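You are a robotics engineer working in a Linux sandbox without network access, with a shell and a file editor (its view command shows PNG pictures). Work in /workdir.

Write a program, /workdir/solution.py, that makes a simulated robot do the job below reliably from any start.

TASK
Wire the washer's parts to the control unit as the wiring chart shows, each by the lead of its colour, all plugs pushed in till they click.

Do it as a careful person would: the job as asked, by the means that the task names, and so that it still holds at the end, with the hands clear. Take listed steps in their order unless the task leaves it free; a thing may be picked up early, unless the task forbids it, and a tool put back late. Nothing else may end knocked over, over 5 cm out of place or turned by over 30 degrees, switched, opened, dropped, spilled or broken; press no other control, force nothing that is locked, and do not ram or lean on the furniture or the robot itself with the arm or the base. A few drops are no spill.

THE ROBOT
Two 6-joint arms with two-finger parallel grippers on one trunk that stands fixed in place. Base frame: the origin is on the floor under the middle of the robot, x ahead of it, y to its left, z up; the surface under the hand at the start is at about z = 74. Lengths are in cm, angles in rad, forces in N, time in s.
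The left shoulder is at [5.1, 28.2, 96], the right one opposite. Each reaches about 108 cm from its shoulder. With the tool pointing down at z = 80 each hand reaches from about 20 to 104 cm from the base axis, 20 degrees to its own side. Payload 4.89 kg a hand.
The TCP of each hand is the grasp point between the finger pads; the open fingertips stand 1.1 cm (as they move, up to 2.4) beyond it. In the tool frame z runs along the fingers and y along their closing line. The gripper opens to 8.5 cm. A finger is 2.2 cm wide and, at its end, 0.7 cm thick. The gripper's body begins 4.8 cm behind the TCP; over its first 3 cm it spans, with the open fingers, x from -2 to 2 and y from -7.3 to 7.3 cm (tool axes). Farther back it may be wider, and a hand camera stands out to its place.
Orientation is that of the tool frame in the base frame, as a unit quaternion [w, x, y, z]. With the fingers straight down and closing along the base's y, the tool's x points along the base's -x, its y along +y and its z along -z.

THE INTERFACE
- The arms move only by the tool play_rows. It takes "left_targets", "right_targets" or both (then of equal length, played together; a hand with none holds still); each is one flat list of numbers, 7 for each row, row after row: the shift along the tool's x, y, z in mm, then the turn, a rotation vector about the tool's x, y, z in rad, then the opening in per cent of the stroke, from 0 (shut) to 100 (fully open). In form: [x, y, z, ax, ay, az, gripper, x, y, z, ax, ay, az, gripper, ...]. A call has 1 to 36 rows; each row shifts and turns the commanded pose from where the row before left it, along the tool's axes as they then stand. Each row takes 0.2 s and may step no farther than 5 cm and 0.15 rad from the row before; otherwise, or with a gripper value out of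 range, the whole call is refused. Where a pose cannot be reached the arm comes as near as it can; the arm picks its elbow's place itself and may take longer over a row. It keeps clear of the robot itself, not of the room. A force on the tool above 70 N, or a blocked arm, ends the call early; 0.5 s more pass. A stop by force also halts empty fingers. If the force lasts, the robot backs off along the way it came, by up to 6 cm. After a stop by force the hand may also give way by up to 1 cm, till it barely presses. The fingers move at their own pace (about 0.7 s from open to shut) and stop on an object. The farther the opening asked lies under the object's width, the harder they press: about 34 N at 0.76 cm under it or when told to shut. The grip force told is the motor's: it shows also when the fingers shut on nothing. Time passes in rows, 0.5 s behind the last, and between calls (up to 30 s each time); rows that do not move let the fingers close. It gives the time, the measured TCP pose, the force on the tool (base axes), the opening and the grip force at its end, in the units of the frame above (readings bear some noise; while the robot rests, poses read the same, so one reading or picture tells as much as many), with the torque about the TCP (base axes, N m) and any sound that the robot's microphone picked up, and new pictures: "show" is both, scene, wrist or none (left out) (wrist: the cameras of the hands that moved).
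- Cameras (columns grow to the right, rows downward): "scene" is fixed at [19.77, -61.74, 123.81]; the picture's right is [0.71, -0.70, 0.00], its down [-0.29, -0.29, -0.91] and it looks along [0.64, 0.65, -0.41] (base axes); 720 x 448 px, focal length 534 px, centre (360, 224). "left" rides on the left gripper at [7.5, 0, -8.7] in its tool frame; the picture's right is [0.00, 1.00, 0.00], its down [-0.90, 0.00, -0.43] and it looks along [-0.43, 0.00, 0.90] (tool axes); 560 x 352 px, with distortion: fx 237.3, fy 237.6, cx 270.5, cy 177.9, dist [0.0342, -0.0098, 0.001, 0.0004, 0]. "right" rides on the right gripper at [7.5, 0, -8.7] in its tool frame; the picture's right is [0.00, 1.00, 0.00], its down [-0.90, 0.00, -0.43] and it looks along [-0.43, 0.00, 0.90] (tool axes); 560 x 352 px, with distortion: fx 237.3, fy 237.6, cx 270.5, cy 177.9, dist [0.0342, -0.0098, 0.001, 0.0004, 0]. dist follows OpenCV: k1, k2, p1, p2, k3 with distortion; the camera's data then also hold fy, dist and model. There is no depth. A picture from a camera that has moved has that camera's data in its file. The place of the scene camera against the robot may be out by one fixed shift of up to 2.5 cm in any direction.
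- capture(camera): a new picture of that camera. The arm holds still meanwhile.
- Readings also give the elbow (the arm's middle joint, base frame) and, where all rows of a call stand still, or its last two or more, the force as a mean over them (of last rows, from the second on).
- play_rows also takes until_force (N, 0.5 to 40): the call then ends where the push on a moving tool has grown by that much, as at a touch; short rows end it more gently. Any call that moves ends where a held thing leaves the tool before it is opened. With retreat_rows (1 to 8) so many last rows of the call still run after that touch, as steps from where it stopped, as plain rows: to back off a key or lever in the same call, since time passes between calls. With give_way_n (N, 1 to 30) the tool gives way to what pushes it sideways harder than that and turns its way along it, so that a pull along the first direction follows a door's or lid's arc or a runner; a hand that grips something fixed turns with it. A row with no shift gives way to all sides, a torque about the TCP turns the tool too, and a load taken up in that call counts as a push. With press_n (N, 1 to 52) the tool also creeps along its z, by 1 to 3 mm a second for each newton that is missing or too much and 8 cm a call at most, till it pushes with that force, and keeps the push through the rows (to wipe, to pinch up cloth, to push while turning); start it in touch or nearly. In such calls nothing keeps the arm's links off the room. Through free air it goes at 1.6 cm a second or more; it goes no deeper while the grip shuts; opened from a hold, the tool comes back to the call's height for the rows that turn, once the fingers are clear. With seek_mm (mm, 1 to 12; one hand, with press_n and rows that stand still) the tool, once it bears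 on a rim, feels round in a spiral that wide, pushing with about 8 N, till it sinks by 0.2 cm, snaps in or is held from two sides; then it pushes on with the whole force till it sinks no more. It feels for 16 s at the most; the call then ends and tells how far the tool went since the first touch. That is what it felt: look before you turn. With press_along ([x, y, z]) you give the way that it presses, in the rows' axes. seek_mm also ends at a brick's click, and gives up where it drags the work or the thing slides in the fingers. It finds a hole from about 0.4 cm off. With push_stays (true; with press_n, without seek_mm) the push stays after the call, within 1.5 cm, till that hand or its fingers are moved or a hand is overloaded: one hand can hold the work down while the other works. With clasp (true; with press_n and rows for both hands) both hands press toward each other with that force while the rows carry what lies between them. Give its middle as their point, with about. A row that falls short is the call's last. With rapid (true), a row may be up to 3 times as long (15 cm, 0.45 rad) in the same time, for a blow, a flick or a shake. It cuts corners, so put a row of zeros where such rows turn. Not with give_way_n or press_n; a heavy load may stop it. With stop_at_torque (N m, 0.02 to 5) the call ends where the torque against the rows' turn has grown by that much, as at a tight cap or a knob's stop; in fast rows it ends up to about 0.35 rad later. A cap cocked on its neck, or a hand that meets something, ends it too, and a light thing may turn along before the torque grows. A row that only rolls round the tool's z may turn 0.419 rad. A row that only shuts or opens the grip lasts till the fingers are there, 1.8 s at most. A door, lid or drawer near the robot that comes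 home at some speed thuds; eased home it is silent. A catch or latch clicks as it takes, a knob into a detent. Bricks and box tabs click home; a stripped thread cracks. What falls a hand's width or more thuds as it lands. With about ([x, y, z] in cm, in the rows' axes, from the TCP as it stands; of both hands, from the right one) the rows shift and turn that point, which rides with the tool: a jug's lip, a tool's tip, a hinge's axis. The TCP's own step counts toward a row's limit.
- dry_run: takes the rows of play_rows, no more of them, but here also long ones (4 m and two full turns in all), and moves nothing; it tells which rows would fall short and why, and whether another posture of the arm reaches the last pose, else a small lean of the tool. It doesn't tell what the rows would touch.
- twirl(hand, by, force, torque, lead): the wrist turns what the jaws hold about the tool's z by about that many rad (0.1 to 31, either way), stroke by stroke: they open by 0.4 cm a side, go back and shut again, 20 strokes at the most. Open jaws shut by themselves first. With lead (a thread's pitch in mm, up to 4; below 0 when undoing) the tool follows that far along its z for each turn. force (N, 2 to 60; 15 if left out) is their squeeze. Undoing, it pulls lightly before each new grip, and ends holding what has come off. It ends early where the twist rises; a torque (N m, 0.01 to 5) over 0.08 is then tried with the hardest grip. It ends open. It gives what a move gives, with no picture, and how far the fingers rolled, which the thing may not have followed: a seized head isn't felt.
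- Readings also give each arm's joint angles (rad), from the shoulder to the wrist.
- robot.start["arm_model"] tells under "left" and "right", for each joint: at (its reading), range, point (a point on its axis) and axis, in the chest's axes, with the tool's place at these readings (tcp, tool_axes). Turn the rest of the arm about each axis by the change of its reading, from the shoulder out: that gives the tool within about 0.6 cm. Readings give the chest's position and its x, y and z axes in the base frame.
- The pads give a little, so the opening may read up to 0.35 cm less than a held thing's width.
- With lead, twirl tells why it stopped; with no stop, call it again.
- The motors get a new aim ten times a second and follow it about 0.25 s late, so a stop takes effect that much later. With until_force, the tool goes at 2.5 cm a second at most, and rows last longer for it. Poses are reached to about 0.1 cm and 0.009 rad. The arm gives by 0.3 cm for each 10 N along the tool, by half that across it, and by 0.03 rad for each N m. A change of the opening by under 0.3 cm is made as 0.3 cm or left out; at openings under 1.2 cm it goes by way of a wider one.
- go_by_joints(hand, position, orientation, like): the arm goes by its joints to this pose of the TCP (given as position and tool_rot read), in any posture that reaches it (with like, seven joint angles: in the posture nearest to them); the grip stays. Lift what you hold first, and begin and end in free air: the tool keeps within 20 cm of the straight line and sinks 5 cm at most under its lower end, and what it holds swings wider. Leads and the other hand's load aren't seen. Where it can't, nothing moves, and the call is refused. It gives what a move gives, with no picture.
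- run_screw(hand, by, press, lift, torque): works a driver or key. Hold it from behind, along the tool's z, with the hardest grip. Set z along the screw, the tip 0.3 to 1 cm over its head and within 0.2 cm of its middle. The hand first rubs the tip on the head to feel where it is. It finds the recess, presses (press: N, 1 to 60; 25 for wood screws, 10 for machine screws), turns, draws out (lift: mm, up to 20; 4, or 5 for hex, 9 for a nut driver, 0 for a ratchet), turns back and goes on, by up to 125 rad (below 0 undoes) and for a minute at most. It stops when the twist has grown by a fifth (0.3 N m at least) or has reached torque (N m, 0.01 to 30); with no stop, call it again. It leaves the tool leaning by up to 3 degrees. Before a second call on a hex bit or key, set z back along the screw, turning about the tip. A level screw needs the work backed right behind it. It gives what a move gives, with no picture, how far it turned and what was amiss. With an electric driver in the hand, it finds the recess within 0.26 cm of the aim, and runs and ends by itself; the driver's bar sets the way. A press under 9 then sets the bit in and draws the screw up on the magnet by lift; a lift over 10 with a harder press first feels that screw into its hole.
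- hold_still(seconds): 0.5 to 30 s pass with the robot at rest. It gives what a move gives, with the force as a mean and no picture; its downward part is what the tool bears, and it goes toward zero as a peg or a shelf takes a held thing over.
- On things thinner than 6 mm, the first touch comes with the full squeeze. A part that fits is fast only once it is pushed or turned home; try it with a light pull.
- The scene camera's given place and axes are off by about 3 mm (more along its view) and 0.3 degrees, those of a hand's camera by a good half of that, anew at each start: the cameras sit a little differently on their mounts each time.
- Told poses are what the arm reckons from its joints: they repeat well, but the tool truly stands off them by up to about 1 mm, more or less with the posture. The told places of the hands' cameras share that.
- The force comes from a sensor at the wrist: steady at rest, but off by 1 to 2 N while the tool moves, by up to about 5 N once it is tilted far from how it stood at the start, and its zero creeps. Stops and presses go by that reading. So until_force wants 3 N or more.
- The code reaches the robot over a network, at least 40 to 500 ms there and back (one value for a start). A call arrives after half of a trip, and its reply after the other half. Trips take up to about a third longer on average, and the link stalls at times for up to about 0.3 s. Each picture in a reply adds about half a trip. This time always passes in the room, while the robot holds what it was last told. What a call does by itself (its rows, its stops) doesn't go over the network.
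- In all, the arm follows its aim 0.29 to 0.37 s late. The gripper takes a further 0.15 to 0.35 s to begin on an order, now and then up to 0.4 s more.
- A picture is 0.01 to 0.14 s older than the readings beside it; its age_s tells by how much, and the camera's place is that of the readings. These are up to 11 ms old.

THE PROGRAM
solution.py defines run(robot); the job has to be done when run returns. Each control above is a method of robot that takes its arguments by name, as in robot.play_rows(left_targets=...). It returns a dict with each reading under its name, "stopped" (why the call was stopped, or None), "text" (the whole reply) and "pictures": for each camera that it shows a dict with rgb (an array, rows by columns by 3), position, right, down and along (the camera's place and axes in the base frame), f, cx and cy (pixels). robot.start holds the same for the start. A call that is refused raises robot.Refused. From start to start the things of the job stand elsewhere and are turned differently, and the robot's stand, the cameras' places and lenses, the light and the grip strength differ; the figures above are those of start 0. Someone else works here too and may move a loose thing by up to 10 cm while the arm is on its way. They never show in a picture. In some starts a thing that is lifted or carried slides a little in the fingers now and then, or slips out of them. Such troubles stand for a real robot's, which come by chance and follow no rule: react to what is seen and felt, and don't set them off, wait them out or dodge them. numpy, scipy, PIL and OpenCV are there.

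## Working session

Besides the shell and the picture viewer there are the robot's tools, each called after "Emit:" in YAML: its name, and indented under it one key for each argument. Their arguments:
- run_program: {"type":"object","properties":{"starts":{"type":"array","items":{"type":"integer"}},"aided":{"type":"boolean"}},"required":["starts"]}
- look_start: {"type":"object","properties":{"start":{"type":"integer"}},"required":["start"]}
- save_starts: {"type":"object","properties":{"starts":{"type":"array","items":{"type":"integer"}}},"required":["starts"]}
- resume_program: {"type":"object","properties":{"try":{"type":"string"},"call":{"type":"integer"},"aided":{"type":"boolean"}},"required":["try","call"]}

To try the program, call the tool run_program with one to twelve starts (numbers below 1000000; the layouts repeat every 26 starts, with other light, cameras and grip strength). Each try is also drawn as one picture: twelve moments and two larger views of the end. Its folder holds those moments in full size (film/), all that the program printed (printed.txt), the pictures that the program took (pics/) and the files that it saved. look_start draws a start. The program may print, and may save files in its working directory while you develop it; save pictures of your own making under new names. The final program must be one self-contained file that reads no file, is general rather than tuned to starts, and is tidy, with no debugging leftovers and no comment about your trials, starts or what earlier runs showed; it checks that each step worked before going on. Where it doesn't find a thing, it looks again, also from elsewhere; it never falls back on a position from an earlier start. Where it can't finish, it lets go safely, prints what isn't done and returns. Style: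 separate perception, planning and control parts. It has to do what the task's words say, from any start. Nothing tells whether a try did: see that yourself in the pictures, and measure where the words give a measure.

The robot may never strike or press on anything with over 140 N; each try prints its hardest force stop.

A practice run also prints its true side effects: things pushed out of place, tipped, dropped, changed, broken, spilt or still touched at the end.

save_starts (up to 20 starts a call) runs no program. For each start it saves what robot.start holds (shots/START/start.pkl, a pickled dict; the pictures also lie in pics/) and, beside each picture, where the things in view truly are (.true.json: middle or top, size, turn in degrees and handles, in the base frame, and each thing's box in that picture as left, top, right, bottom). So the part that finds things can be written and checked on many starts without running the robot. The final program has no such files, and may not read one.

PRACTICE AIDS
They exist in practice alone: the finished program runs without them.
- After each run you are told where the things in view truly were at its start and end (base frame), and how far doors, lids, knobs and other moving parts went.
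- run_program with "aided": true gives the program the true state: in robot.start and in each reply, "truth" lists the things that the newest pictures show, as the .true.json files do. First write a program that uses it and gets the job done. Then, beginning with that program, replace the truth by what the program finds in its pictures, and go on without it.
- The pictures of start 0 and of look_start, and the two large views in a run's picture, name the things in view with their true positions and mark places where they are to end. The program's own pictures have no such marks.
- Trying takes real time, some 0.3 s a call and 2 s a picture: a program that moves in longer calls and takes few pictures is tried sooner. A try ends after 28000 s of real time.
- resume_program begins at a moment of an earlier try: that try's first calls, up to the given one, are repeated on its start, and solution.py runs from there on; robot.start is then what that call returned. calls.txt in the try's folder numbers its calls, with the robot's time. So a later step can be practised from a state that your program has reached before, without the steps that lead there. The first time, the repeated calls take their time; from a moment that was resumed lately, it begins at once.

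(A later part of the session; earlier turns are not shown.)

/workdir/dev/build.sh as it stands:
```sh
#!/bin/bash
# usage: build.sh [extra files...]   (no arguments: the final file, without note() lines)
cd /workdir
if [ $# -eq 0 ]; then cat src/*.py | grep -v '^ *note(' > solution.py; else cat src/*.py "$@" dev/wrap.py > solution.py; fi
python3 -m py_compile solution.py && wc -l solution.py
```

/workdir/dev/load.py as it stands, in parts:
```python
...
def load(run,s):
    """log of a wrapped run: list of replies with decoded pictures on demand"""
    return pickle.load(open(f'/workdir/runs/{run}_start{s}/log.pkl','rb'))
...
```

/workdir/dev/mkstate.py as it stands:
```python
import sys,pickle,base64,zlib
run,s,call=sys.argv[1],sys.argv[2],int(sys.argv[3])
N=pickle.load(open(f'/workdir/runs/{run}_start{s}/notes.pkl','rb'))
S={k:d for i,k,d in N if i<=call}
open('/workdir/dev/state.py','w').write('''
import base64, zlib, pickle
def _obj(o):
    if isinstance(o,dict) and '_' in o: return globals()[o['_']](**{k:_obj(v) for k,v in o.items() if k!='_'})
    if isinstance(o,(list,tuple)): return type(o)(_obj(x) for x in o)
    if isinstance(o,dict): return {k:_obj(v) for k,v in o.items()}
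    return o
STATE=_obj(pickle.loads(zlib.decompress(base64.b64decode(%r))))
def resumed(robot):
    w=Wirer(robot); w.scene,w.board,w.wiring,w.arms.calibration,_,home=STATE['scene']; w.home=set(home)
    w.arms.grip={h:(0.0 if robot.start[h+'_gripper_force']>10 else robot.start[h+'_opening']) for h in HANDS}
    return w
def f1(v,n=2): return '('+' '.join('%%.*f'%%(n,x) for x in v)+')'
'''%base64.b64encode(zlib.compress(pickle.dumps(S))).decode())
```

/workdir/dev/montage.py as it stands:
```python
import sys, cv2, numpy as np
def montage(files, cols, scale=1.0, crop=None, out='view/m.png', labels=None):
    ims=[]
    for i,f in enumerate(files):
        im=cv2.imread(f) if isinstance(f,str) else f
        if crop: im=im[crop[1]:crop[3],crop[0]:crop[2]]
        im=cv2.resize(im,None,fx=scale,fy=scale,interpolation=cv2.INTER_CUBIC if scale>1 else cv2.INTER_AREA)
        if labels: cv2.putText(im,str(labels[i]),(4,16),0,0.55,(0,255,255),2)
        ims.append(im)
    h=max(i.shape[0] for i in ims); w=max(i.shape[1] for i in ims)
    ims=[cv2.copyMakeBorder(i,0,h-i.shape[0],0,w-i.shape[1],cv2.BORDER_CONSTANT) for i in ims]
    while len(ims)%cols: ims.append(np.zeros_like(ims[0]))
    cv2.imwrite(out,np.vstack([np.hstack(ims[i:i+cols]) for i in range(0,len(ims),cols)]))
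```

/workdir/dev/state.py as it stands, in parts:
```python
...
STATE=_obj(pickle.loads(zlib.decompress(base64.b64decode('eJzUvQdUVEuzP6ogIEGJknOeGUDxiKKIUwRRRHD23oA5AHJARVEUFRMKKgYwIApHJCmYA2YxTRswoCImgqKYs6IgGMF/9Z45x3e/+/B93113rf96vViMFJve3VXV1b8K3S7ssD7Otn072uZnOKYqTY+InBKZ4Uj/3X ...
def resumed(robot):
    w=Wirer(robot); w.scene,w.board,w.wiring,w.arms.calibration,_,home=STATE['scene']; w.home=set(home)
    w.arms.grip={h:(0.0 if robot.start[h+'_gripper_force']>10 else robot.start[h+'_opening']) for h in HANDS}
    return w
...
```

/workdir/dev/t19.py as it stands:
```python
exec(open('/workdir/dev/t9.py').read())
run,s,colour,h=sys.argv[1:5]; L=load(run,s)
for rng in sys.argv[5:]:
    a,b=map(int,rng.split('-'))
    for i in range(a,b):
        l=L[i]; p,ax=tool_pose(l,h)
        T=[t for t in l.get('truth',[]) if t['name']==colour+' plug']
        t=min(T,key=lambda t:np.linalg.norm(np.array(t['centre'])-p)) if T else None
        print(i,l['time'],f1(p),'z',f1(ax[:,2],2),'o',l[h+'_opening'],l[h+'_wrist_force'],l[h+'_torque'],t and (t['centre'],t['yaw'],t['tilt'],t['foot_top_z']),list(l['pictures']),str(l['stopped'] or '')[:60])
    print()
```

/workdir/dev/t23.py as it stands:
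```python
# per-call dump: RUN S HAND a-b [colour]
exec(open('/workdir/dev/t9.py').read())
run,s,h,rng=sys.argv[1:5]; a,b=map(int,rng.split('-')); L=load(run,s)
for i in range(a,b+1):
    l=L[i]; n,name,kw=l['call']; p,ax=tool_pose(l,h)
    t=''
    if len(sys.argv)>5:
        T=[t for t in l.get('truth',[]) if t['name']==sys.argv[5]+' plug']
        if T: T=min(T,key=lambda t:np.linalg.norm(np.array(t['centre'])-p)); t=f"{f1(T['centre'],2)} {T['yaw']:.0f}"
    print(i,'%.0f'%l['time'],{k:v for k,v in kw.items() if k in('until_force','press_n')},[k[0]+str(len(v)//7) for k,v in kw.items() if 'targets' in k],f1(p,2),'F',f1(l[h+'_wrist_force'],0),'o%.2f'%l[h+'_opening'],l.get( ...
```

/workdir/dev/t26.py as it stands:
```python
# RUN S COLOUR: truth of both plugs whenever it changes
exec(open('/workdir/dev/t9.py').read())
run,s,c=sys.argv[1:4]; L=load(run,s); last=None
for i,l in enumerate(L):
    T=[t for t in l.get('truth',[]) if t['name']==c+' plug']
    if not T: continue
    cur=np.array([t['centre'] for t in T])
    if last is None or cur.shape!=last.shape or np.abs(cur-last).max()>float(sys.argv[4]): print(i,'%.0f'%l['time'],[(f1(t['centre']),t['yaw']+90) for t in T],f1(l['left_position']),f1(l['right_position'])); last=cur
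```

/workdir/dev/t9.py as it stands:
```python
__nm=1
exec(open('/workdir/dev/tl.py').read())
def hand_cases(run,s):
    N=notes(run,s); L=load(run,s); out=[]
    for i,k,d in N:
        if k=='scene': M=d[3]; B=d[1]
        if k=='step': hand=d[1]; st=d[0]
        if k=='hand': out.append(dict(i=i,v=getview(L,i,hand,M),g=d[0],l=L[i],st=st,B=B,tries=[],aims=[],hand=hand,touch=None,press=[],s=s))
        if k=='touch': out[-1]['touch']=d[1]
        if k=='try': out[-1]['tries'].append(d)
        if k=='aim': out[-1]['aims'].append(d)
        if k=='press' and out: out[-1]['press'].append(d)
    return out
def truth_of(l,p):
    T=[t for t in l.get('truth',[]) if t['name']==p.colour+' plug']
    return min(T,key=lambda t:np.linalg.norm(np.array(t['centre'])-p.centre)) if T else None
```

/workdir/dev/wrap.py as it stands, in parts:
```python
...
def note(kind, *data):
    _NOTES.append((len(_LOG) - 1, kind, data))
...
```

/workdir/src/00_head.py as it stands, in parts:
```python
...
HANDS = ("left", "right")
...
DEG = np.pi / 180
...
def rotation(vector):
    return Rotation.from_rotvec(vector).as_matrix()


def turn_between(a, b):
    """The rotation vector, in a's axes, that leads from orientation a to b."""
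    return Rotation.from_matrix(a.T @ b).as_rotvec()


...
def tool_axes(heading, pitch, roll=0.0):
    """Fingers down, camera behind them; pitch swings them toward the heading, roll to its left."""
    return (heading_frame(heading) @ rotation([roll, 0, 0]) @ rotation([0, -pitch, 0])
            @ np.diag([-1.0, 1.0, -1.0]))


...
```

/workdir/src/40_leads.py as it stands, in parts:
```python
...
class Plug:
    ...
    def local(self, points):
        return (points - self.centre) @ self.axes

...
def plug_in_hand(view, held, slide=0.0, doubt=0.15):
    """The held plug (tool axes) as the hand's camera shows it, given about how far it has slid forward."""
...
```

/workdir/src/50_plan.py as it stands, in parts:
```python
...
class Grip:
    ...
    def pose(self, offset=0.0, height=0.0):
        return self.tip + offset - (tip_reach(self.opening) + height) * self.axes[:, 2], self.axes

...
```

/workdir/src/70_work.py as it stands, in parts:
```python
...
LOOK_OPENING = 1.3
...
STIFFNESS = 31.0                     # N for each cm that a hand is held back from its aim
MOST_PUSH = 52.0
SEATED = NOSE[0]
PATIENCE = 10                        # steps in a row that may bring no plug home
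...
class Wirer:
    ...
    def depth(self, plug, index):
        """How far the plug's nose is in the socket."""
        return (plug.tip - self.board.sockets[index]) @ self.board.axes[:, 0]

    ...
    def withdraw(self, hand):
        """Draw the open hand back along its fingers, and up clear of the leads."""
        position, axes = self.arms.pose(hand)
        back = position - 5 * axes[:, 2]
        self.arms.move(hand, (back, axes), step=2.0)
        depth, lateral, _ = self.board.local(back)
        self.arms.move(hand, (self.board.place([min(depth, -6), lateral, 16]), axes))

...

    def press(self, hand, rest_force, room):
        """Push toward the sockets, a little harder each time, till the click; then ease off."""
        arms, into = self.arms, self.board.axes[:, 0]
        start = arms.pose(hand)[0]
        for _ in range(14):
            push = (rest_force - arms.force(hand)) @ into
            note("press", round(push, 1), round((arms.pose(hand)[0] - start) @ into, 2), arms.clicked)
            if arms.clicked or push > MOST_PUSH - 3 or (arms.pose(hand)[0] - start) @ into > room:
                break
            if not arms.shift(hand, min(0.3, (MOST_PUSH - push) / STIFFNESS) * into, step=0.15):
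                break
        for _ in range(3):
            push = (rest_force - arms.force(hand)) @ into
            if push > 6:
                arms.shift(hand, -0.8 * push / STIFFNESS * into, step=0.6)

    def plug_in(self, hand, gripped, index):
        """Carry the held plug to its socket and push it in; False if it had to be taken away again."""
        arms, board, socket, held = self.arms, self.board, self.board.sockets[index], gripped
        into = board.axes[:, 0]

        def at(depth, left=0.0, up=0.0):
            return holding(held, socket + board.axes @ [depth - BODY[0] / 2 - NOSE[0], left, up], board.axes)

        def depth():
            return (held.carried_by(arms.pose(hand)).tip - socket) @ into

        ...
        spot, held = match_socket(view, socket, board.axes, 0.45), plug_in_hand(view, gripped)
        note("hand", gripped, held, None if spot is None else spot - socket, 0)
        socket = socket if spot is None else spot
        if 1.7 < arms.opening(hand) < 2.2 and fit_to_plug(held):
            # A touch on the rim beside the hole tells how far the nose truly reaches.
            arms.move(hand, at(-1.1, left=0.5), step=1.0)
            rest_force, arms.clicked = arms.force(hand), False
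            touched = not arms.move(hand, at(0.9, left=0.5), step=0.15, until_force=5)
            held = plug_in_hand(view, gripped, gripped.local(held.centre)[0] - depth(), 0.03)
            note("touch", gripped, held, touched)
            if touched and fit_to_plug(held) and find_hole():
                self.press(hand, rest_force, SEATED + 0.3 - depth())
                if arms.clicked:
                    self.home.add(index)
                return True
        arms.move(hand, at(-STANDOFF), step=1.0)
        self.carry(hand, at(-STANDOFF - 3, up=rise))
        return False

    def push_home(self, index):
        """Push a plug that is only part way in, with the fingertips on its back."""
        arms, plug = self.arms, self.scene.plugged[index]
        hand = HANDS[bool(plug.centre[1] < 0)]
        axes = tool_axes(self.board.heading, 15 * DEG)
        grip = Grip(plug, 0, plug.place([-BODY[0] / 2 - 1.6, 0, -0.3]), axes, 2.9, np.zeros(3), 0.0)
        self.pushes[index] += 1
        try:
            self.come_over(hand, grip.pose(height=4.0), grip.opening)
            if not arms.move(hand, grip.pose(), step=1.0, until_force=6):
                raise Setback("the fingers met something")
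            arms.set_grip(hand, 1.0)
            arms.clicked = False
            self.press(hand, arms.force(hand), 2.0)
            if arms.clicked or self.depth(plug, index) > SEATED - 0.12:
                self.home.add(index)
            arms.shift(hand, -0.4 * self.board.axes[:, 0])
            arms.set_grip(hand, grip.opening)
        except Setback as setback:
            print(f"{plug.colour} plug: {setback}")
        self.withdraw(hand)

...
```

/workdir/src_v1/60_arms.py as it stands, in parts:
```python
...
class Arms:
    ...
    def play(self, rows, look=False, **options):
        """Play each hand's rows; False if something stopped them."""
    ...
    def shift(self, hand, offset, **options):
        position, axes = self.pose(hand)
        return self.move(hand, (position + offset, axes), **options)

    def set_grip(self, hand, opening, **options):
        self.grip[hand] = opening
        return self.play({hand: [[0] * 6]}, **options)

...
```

View /workdir/view/a.png

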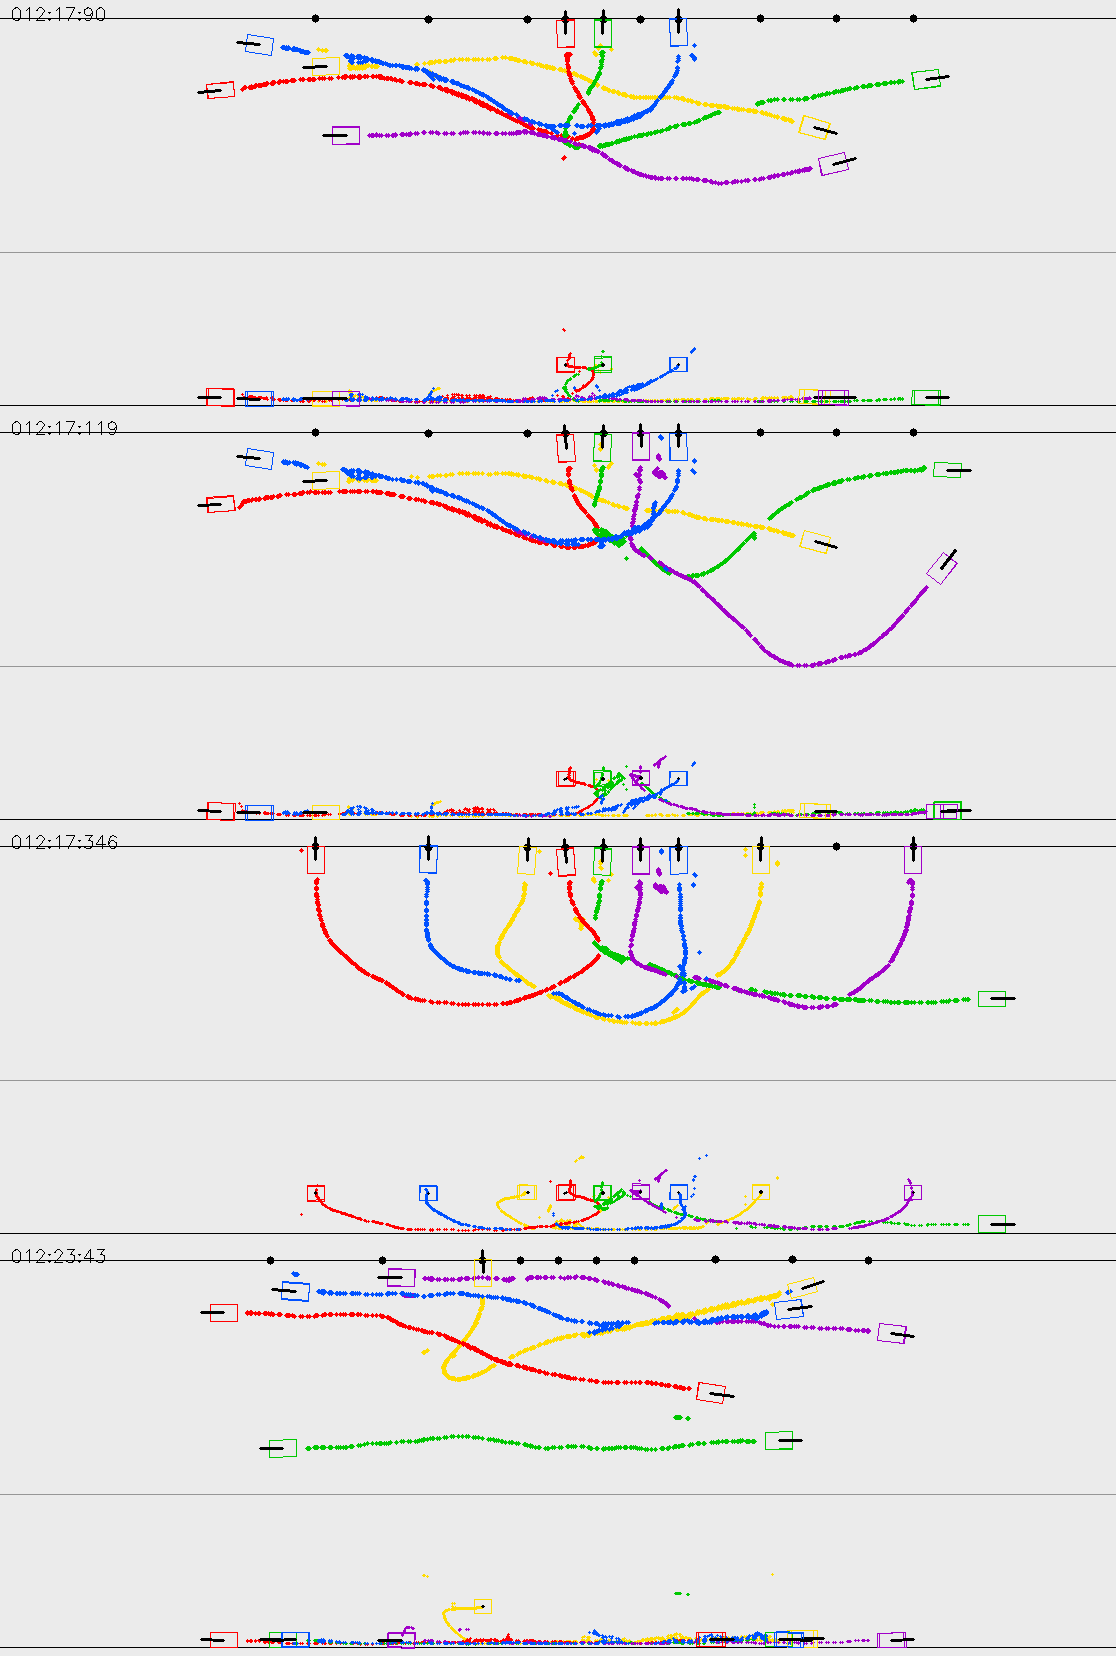

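```bash
cd /workdir
python3 - <<'EOF'
p='src/70_work.py'; s=open(p).read()
a=s.index('    def press(self'); b=s.index('    def plug_in(self')
new='''    def rock(self, hand, socket):
        """Rock the hand a little about the socket, all ways round, to free a plug that binds."""
        position, axes = self.arms.pose(hand)
        phase = np.linspace(0, np.pi, 21)
        angles = ROCKING * np.sin(phase) * np.array([np.sin(6 * phase), np.sin(4 * phase), np.cos(4 * phase)])
        turns = np.diff(angles).T @ self.board.axes.T @ axes
        self.arms.play({hand: [[0, 0, 0, *turn] for turn in turns]}, about=((socket - position) @ axes).tolist())

    def press(self, hand, socket, rest_force, room):
        """Push toward the socket, harder each time and yielding to side forces, till the click; then ease off."""
        arms, into = self.arms, self.board.axes[:, 0]
        start = arms.pose(hand)[0]
        for _ in range(14):
            force = arms.force(hand) - rest_force
            push = -force @ into
            note("press", round(push, 1), round((arms.pose(hand)[0] - start) @ into, 2), arms.clicked)
            if arms.clicked or push > MOST_PUSH - 3 or (arms.pose(hand)[0] - start) @ into > room:
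                break
            step = min(0.3, (MOST_PUSH - push) / STIFFNESS) * into + 0.7 * (force + push * into) / STIFFNESS
            if not arms.shift(hand, step, step=0.15):
                break
            if not arms.clicked and (rest_force - arms.force(hand)) @ into > BINDING_PUSH:
                self.rock(hand, socket)
        for _ in range(3):
            push = (rest_force - arms.force(hand)) @ into
            if push > 6:
                arms.shift(hand, -0.8 * push / STIFFNESS * into, step=0.6)

'''
s=s[:a]+new+s[b:]
s=s.replace('self.press(hand, rest_force, SEATED','self.press(hand, socket, rest_force, SEATED').replace('self.press(hand, arms.force(hand), 2.0)','self.press(hand, self.board.sockets[index], arms.force(hand), 2.0)')
s=s.replace('MOST_PUSH = 52.0\n','BINDING_PUSH, MOST_PUSH = 20.0, 52.0\nROCKING = 2.5 * DEG\n')
s=s.replace("held = plug_in_hand(view, gripped, gripped.local(held.centre)[0] - depth(), 0.03)","held = plug_in_hand(view, held, -depth(), 0.03)")
open(p,'w').write(s)
EOF
cat > dev/exp_press.py <<'EOF'

def run(robot):
    w=resumed(robot); st,hand=STATE['step']; w.arms.grip[hand]=0.0
    w.press(hand,w.board.sockets[st.socket],np.array([0.2,0.3,1.0]),0.8); print(w.arms.clicked)
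    w.arms.set_grip(hand,2.9); w.withdraw(hand)
EOF
python3 dev/mkstate.py 012 19 138; dev/build.sh dev/state.py dev/exp_press.py; sed -n 136,140p runs/012_start19/calls.txt | cut -c1-150
```

```text
1512 solution.py
136 357.6 s play_rows
137 358.6 s play_rows
138 372.2 s play_rows
139 373.5 s play_rows
140 374.9 s play_rows
```

Emit:
resume_program:
  try: "012_start19"
  call: 138
  aided: true

```text
start 19: the program ran to its end; ended at 386 s after 8 calls; force stops 0; side effects: none; picture: runs/013_start19/film.png
truly, at the start (base frame, cm): red lead middle [69.9, 11.9, 74.3]; red plug middle [71.0, 40.0, 74.8], turned -2.0 degrees; red plug middle [68.6, -16.2, 74.8], turned 173.0 degrees; blue lead middle [73.3, 2.2, 74.4]; blue plug middle [76.9, 29.9, 74.8], turned -6.0 degrees; blue plug middle [69.0, -25.4, 74.8], turned 172.0 degrees; yellow lead middle [80.4, -1.6, 74.3]; yellow plug middle [81.3, 26.5, 74.8], turned -2.0 degrees; yellow plug middle [79.6, -29.7, 74.8], turned 178.0 degrees; green lead middle [66.0, -6.3, 74.3]; green plug middle [66.4, 21.8, 74.8], turned -1.0 degrees; green plug middle [65.5, -34.4, 74.8], turned 179.0 degrees; purple lead middle [74.4, 3.2, 74.3]; purple plug middle [72.7, 30.8, 74.8], turned -12.0 degrees; purple plug middle [74.4, -24.2, 74.8], turned 161.0 degrees
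truly, at the end (base frame, cm): red lead middle [70.2, 17.2, 75.1]; red plug middle [71.0, 43.1, 74.8], turned -12.0 degrees; red plug middle [85.0, 4.2, 78.5], turned -89.0 degrees; blue lead middle [73.8, 5.1, 75.3]; blue plug middle [77.8, 30.5, 74.8], turned -12.0 degrees; blue plug middle [85.0, -8.4, 78.5], turned -90.0 degrees; yellow lead middle [78.8, -8.7, 75.0]; yellow plug middle [84.9, 8.4, 78.5], turned -91.0 degrees; yellow plug middle [79.6, -34.3, 74.8], turned 156.0 degrees; green lead middle [66.7, -8.6, 75.2]; green plug middle [85.0, 0.1, 78.5], turned -93.0 degrees; green plug middle [64.8, -33.1, 74.8], turned -170.0 degrees; purple lead middle [76.5, -5.3, 75.5]; purple plug middle [85.0, -4.2, 78.5], turned -90.0 degrees; purple plug middle [72.0, -25.6, 74.8], turned -23.0 degrees; wiring chart middle [114.9, 0.0, 95.8], turned -90.0 degrees
True
```

```bash
cd /workdir; python3 dev/t19.py 013 19 yellow left 0-8 | cut -c1-200;  python3 dev/t23.py 013 19 left 0-8 yellow; cat > dev/exp_wire1.py <<'EOF'

def run(robot):
    w=resumed(robot); w.arms.grip=dict.fromkeys(HANDS,LOOK_OPENING)
    for i in w.scene.plugged:
        if i not in w.home: w.push_home(i); print(i,w.arms.clicked)
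EOF
python3 dev/mkstate.py 012 19 235; dev/build.sh dev/state.py dev/exp_wire1.py
```

```text
0 372.2 (83.2 8.8 81.0) z (0.15 -0.17 -0.97) o 1.97 [-0.2, -1.2, 1.4] [0.06, 0.02, -0.07] ([84.5, 8.4, 78.5], -91.0, 90, [77.6, 79.3]) [] stopped in row 3 (left hand): it sank and bears again, or is
1 373.5 (83.2 8.8 81.0) z (0.14 -0.17 -0.98) o 1.97 [-8.8, 0.5, 2.4] [0.01, 0.2, -0.03] ([84.5, 8.4, 78.5], -91.0, 90, [77.7, 79.3]) [] 
2 374.9 (83.3 8.8 81.0) z (0.13 -0.17 -0.98) o 1.97 [-17.2, 1.2, 4.0] [0.04, 0.37, -0.04] ([84.5, 8.4, 78.5], -91.0, 89, [77.7, 79.4]) [] 
3 376.2 (83.4 8.8 81.0) z (0.12 -0.17 -0.98) o 1.97 [-24.0, 2.7, 4.7] [0.1, 0.52, -0.01] ([84.6, 8.4, 78.5], -91.0, 89, [77.7, 79.4]) [] 
4 380.9 (83.7 8.8 80.9) z (0.14 -0.18 -0.97) o 1.99 [-11.6, 1.1, 2.3] [-0.03, 0.35, -0.02] ([84.9, 8.4, 78.5], -91.0, 91, [77.6, 79.3]) [] 
5 381.9 (83.7 8.8 80.9) z (0.15 -0.18 -0.97) o 1.99 [-1.8, -1.7, -1.0] [0.04, 0.24, -0.04] ([84.9, 8.4, 78.5], -91.0, 92, [77.6, 79.3]) [] 
6 383.0 (83.9 8.8 81.0) z (0.15 -0.18 -0.97) o 2.93 [0.6, 0.2, 1.2] [0.0, 0.08, 0.0] ([84.9, 8.4, 78.5], -91.0, 91, [77.6, 79.3]) [] 
7 384.4 (83.1 9.7 85.9) z (0.15 -0.18 -0.97) o 2.93 [0.6, 0.5, 0.4] [-0.07, 0.07, -0.04] ([84.9, 8.4, 78.5], -91.0, 91, [77.6, 79.3]) [] 

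0 372 {} [] (83.22 8.78 80.96) F (-0 -1 1) o1.97  stopped in row 3 (left hand): it sank and bears again, or is held from (84.50 8.40 78.50) -91
1 374 {} ['l3'] (83.24 8.78 80.98) F (-9 0 2) o1.97   (84.50 8.40 78.50) -91
2 375 {} ['l3'] (83.27 8.78 81.00) F (-17 1 4) o1.97   (84.50 8.40 78.50) -91
3 376 {} ['l3'] (83.38 8.77 80.99) F (-24 3 5) o1.97   (84.60 8.40 78.50) -91
4 381 {} ['l20'] (83.72 8.79 80.93) F (-12 1 2) o1.99 snap  (84.90 8.40 78.50) -91
5 382 {} ['l1'] (83.71 8.79 80.92) F (-2 -2 -1) o1.99   (84.90 8.40 78.50) -91
6 383 {} ['l1'] (83.86 8.79 81.01) F (1 0 1) o2.93   (84.90 8.40 78.50) -91
7 384 {} ['l3'] (83.10 9.73 85.91) F (1 0 0) o2.93   (84.90 8.40 78.50) -91
8 386 {} ['l2'] (79.95 9.65 90.04) F (0 0 2) o2.93   (84.90 8.40 78.50) -91
1512 solution.py
```

Emit:
resume_program:
  try: "012_start19"
  call: 235
  aided: true

```text
start 19: the program ran to its end; ended at 565 s after 17 calls; force stops 0; side effects: none; picture: runs/014_start19/film.png
truly, at the start (base frame, cm): red lead middle [69.9, 11.9, 74.3]; red plug middle [71.0, 40.0, 74.8], turned -2.0 degrees; red plug middle [68.6, -16.2, 74.8], turned 173.0 degrees; blue lead middle [73.3, 2.2, 74.4]; blue plug middle [76.9, 29.9, 74.8], turned -6.0 degrees; blue plug middle [69.0, -25.4, 74.8], turned 172.0 degrees; yellow lead middle [80.4, -1.6, 74.3]; yellow plug middle [81.3, 26.5, 74.8], turned -2.0 degrees; yellow plug middle [79.6, -29.7, 74.8], turned 178.0 degrees; green lead middle [66.0, -6.3, 74.3]; green plug middle [66.4, 21.8, 74.8], turned -1.0 degrees; green plug middle [65.5, -34.4, 74.8], turned 179.0 degrees; purple lead middle [74.4, 3.2, 74.3]; purple plug middle [72.7, 30.8, 74.8], turned -12.0 degrees; purple plug middle [74.4, -24.2,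 74.8], turned 161.0 degrees
truly, at the end (base frame, cm): red lead middle [70.2, 17.2, 75.1]; red plug middle [71.0, 43.1, 74.8], turned -12.0 degrees; red plug middle [85.0, 4.2, 78.5], turned -89.0 degrees; blue lead middle [73.8, 5.1, 75.3]; blue plug middle [77.8, 30.5, 74.8], turned -12.0 degrees; blue plug middle [85.0, -8.4, 78.5], turned -90.0 degrees; yellow lead middle [78.8, -8.7, 75.0]; yellow plug middle [85.0, 8.4, 78.5], turned -91.0 degrees; yellow plug middle [79.6, -34.4, 74.8], turned 156.0 degrees; green lead middle [66.7, -8.6, 75.2]; green plug middle [85.0, 0.1, 78.5], turned -93.0 degrees; green plug middle [64.8, -33.1, 74.8], turned -170.0 degrees; purple lead middle [76.5, -5.3, 75.5]; purple plug middle [85.0, -4.2, 78.5], turned -90.0 degrees; purple plug middle [72.0, -25.6, 74.8], turned -23.0 degrees; wiring chart middle [114.9, 0.0, 95.8], turned -90.0 degrees
2 True
```

```bash
cd /workdir; python3 dev/t23.py 014 19 left 5-15 yellow; python3 dev/t26.py 012 17 red 0.05 | awk '$1>=49' | cut -c1-100 | head -20; python3 dev/t23.py 012 17 right 50-54 red
```

```text
5 547 {} ['l1'] (80.62 8.32 80.06) F (-0 0 1) o1.01   (84.80 8.40 78.40) -90
6 548 {} ['l3'] (80.94 8.33 80.12) F (-1 1 0) o1.01   (84.80 8.40 78.40) -90
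7 550 {} ['l3'] (81.16 8.29 80.12) F (-4 0 1) o1.01   (84.80 8.40 78.40) -90
8 551 {} ['l3'] (81.21 8.28 80.11) F (-12 1 2) o1.01   (84.80 8.40 78.40) -90
9 552 {} ['l3'] (81.21 8.28 80.12) F (-20 4 4) o1.03   (84.80 8.40 78.40) -90
10 554 {} ['l3'] (81.24 8.28 80.13) F (-27 0 2) o1.03   (84.80 8.40 78.40) -90
11 558 {} ['l20'] (81.37 8.25 80.06) F (-23 -0 0) o1.01 snap  (85.00 8.40 78.40) -90
12 559 {} ['l1'] (81.30 8.28 80.10) F (-6 -2 -1) o1.01   (85.00 8.40 78.40) -90
13 560 {} ['l1'] (81.27 8.33 80.13) F (-4 -2 -1) o1.03   (85.00 8.40 78.50) -91
14 561 {} ['l1'] (81.00 8.41 80.21) F (-0 -0 0) o1.01   (85.00 8.40 78.50) -91
15 562 {} ['l1'] (81.00 8.34 80.21) F (-0 0 0) o2.93   (85.00 8.40 78.50) -91
49 144 [('(78.7 36.0 74.9)', 34.0), ('(84.0 -0.3 78.5)', 0.0)] (59.9 36.1 96.0) (82.8 -0.3 81.0)
50 145 [('(78.7 36.0 74.9)', 37.0), ('(83.5 -0.8 78.4)', 0.0)] (59.9 36.1 96.0) (82.3 -0.8 80.9)
51 146 [('(78.7 36.0 74.9)', 41.0), ('(83.9 -0.8 78.3)', 0.0)] (59.9 36.1 96.0) (82.6 -0.8 80.8)
52 157 [('(78.1 37.9 74.9)', 57.0), ('(84.8 -0.8 78.5)', 0.0)] (59.9 36.1 96.0) (83.6 -0.8 80.9)
53 158 [('(78.1 37.9 74.9)', 58.0), ('(84.8 -0.9 78.5)', 2.0)] (59.9 36.1 96.0) (83.6 -0.8 80.9)
69 200 [('(78.1 37.9 75.0)', 58.0), ('(84.8 -0.9 78.5)', 2.0)] (59.8 36.3 96.0) (80.2 -13.5 84.5)
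70 202 [('(78.0 38.0 74.9)', 59.0), ('(84.8 -0.9 78.5)', 2.0)] (59.8 36.3 96.0) (80.2 -13.4 81.1)
73 208 [('(78.0 38.0 75.0)', 59.0), ('(84.8 -0.9 78.5)', 2.0)] (59.8 36.3 96.0) (82.8 -13.3 80.9)
98 281 [('(78.0 38.0 74.9)', 59.0), ('(84.8 -0.9 78.5)', 2.0)] (79.9 -9.2 80.8) (60.0 -51.8 96.1)
100 284 [('(78.0 38.1 74.9)', 59.0), ('(84.8 -0.9 78.5)', 2.0)] (81.2 -8.8 80.7) (60.0 -51.8 96.1)
126 352 [('(78.0 38.1 75.0)', 59.0), ('(84.8 -0.9 78.5)', 2.0)] (59.9 36.3 96.0) (80.0 -22.4 84.0)
198 542 [('(78.0 38.2 74.9)', 58.0), ('(84.8 -0.9 78.5)', 3.0)] (79.8 14.4 84.0) (59.9 -51.8 95.9)
199 543 [('(78.0 38.2 75.0)', 57.0), ('(84.8 -0.9 78.5)', 3.0)] (79.8 14.4 80.4) (59.9 -51.8 95.9)
202 549 [('(78.2 38.1 75.0)', -9.0), ('(84.8 -0.9 78.5)', 3.0)] (82.4 14.9 80.4) (59.9 -51.8 95.9)
226 606 [('(72.2 42.9 77.9)', 105.0), ('(84.8 -0.9 78.5)', 3.0)] (73.7 43.2 80.0) (60.1 -51.8 96.0)
227 608 [('(72.2 42.9 75.0)', 105.0), ('(84.8 -0.9 78.5)', 3.0)] (73.7 43.3 77.0) (60.0 -51.8 96.0)
228 610 [('(72.5 42.6 75.0)', 98.0), ('(84.8 -0.9 78.5)', 3.0)] (73.7 43.3 77.0) (60.0 -51.8 96.0)
229 611 [('(73.3 40.7 74.8)', 85.0), ('(84.8 -0.9 78.5)', 3.0)] (77.3 44.3 80.2) (60.0 -51.8 96.0)
244 652 [('(81.5 26.9 82.0)', 0.0), ('(84.8 -0.9 78.5)', 3.0)] (80.0 26.9 84.2) (59.9 -51.6 96.0)
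245 653 [('(81.4 26.9 78.4)', 0.0), ('(84.8 -0.9 78.5)', 3.0)] (80.0 26.9 80.6) (59.9 -51.6 96.0)
50 145 {} ['r2'] (82.28 -0.81 80.89) F (0 1 2) o1.88   (83.50 -0.80 78.40) -90
51 146 {} ['r1'] (82.61 -0.80 80.77) F (-0 0 1) o1.88   (83.90 -0.80 78.30) -90
52 157 {'press_n': 11} ['r3'] (83.64 -0.81 80.92) F (0 0 1) o1.88 snap stopped in row 3 (right hand): it sank and bears again, or is held fro (84.80 -0.80 78.50) -90
53 158 {} ['r1'] (83.64 -0.81 80.92) F (1 0 1) o2.88   (84.80 -0.90 78.50) -88
54 160 {} ['r3'] (82.96 -0.79 85.87) F (0 -0 1) o2.88   (84.80 -0.90 78.50) -88
```

```bash
cd /workdir; cat > dev/ik.py <<'EOF'
exec(open('/workdir/dev/load.py').read())
S0=pickle.load(open('/workdir/shots/0/start.pkl','rb'))
def fk(h,q,pts=False):
    m=S0['arm_model'][h]; R=np.eye(3); t=np.zeros(3); P=[]
    for j in range(7):
        a=np.array(m['axis'][j],float); p=np.array(m['point'][j],float)
        P.append(R@p+t+[0,0,96])
        Rj=rotation(a*(q[j]-m['at'][j])); t=t+R@(p-Rj@p); R=R@Rj
    pos=R@np.array(m['tcp'])+t+[0,0,96]; ax=R@np.array(m['tool_axes']).T
    return (pos,ax,np.array(P)) if pts else (pos,ax)
def ik(h,way,q=None):
    m=S0['arm_model'][h]; q=np.array(m['at']) if q is None else q; lo,hi=np.array(m['range']).T; idx=[0,1,3,4,5,6]
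    for pos,ax in way:
        p0,a0=fk(h,q); tv=turn_between(a0,ax)
        for u in np.linspace(0,1,6)[1:]:
            P,A=p0+u*(pos-p0),a0@rotation(u*tv)
            def f(x):
                qq=q.copy(); qq[idx]=x; p,a=fk(h,qq); return np.r_[p-P,20*turn_between(a,A)]
            r=least_squares(f,np.clip(q[idx],lo[idx]+1e-4,hi[idx]-1e-4),bounds=(lo[idx],hi[idx]),max_nfev=25); q=q.copy(); q[idx]=r.x
    return q,np.linalg.norm(r.fun)
if __name__=='__main__' and len(sys.argv)>1 and sys.argv[1]=='reach':
  for name,ax in (('roll-50',tool_axes(0,0,-50*DEG)),('roll-50 p15',tool_axes(0,15*DEG,-50*DEG)),('h-90 p35',tool_axes(-90*DEG,35*DEG)),('insert',tool_axes(0,15*DEG)),('insert8',tool_axes(0,8*DEG)),('down',tool_axes(0,0))):
    print(name)
    for x in ((66,72,78) if 'insert' not in name else (85,)):
        out=[]
        for y in range(0,-50,-5):
            q,e=ik('left',[(np.array([x,y,74.5 if 'insert' not in name else 78.5])-2.4*ax[:,2],ax)]); out.append('%d:%.1f/%.2f'%(y,e,q[3]))
        print('  ',x,' '.join(out))
EOF
python3 dev/ik.py reach
```

```text
roll-50
   66 0:0.0/1.74 -5:0.0/1.67 -10:0.0/1.58 -15:0.0/1.48 -20:0.0/1.37 -25:0.0/1.23 -30:0.0/1.08 -35:0.0/0.89 -40:0.0/0.65 -45:0.0/0.19
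   72 0:0.0/1.55 -5:0.0/1.48 -10:0.0/1.39 -15:0.0/1.29 -20:0.0/1.16 -25:0.0/1.02 -30:0.0/0.84 -35:0.0/0.60 -40:0.0/0.09 -45:3.2/0.03
   78 0:0.0/1.33 -5:0.0/1.26 -10:0.0/1.17 -15:0.0/1.05 -20:0.0/0.91 -25:0.0/0.74 -30:0.0/0.49 -35:0.7/0.03 -40:3.7/0.03 -45:6.8/0.03
roll-50 p15
   66 0:0.0/1.87 -5:0.0/1.79 -10:0.0/1.70 -15:0.0/1.60 -20:0.0/1.48 -25:0.0/1.35 -30:0.0/1.20 -35:0.0/1.03 -40:0.0/0.81 -45:0.0/0.52
   72 0:0.0/1.70 -5:0.0/1.62 -10:0.0/1.53 -15:0.0/1.42 -20:0.0/1.30 -25:0.0/1.17 -30:0.0/1.00 -35:0.0/0.80 -40:0.0/0.52 -45:1.0/0.03
   78 0:0.0/1.51 -5:0.0/1.43 -10:0.0/1.33 -15:0.0/1.22 -20:0.0/1.09 -25:0.0/0.94 -30:0.0/0.74 -35:0.0/0.46 -40:1.3/0.03 -45:4.7/0.03
h-90 p35
   66 0:0.0/1.69 -5:0.0/1.61 -10:0.0/1.52 -15:0.0/1.41 -20:0.0/1.29 -25:0.0/1.14 -30:0.0/0.97 -35:0.0/0.76 -40:0.0/0.45 -45:1.5/0.03
   72 0:0.0/1.49 -5:0.0/1.41 -10:0.0/1.32 -15:0.0/1.21 -20:0.0/1.07 -25:0.0/0.91 -30:0.0/0.71 -35:0.0/0.39 -40:1.6/0.03 -45:4.6/0.03
   78 0:0.0/1.27 -5:0.0/1.19 -10:0.0/1.09 -15:0.0/0.96 -20:0.0/0.80 -25:0.0/0.59 -30:0.0/0.20 -35:2.2/0.03 -40:5.0/0.03 -45:8.0/0.03
insert
   85 0:0.0/0.94 -5:0.0/0.78 -10:0.0/0.57 -15:0.0/0.17 -20:2.0/0.03 -25:4.3/0.03 -30:6.7/0.03 -35:9.4/0.03 -40:12.2/0.03 -45:15.3/0.03
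insert8
   85 0:0.0/0.78 -5:0.0/0.59 -10:0.0/0.27 -15:1.4/0.03 -20:3.5/0.03 -25:5.7/0.03 -30:8.0/0.03 -35:10.6/0.03 -40:13.3/0.03 -45:16.3/0.03
down
   66 0:0.0/1.41 -5:0.0/1.29 -10:0.0/1.16 -15:0.0/0.99 -20:0.0/0.79 -25:0.0/0.51 -30:0.8/0.03 -35:3.3/0.03 -40:5.9/0.03 -45:8.7/0.03
   72 0:0.0/1.21 -5:0.0/1.08 -10:0.0/0.93 -15:0.0/0.73 -20:0.0/0.44 -25:1.0/0.03 -30:3.3/0.03 -35:5.8/0.03 -40:8.4/0.03 -45:11.2/0.03
   78 0:0.0/0.96 -5:0.0/0.81 -10:0.0/0.61 -15:0.0/0.26 -20:1.6/0.03 -25:3.7/0.03 -30:6.0/0.03 -35:8.5/0.03 -40:11.2/0.03 -45:14.0/0.03
```

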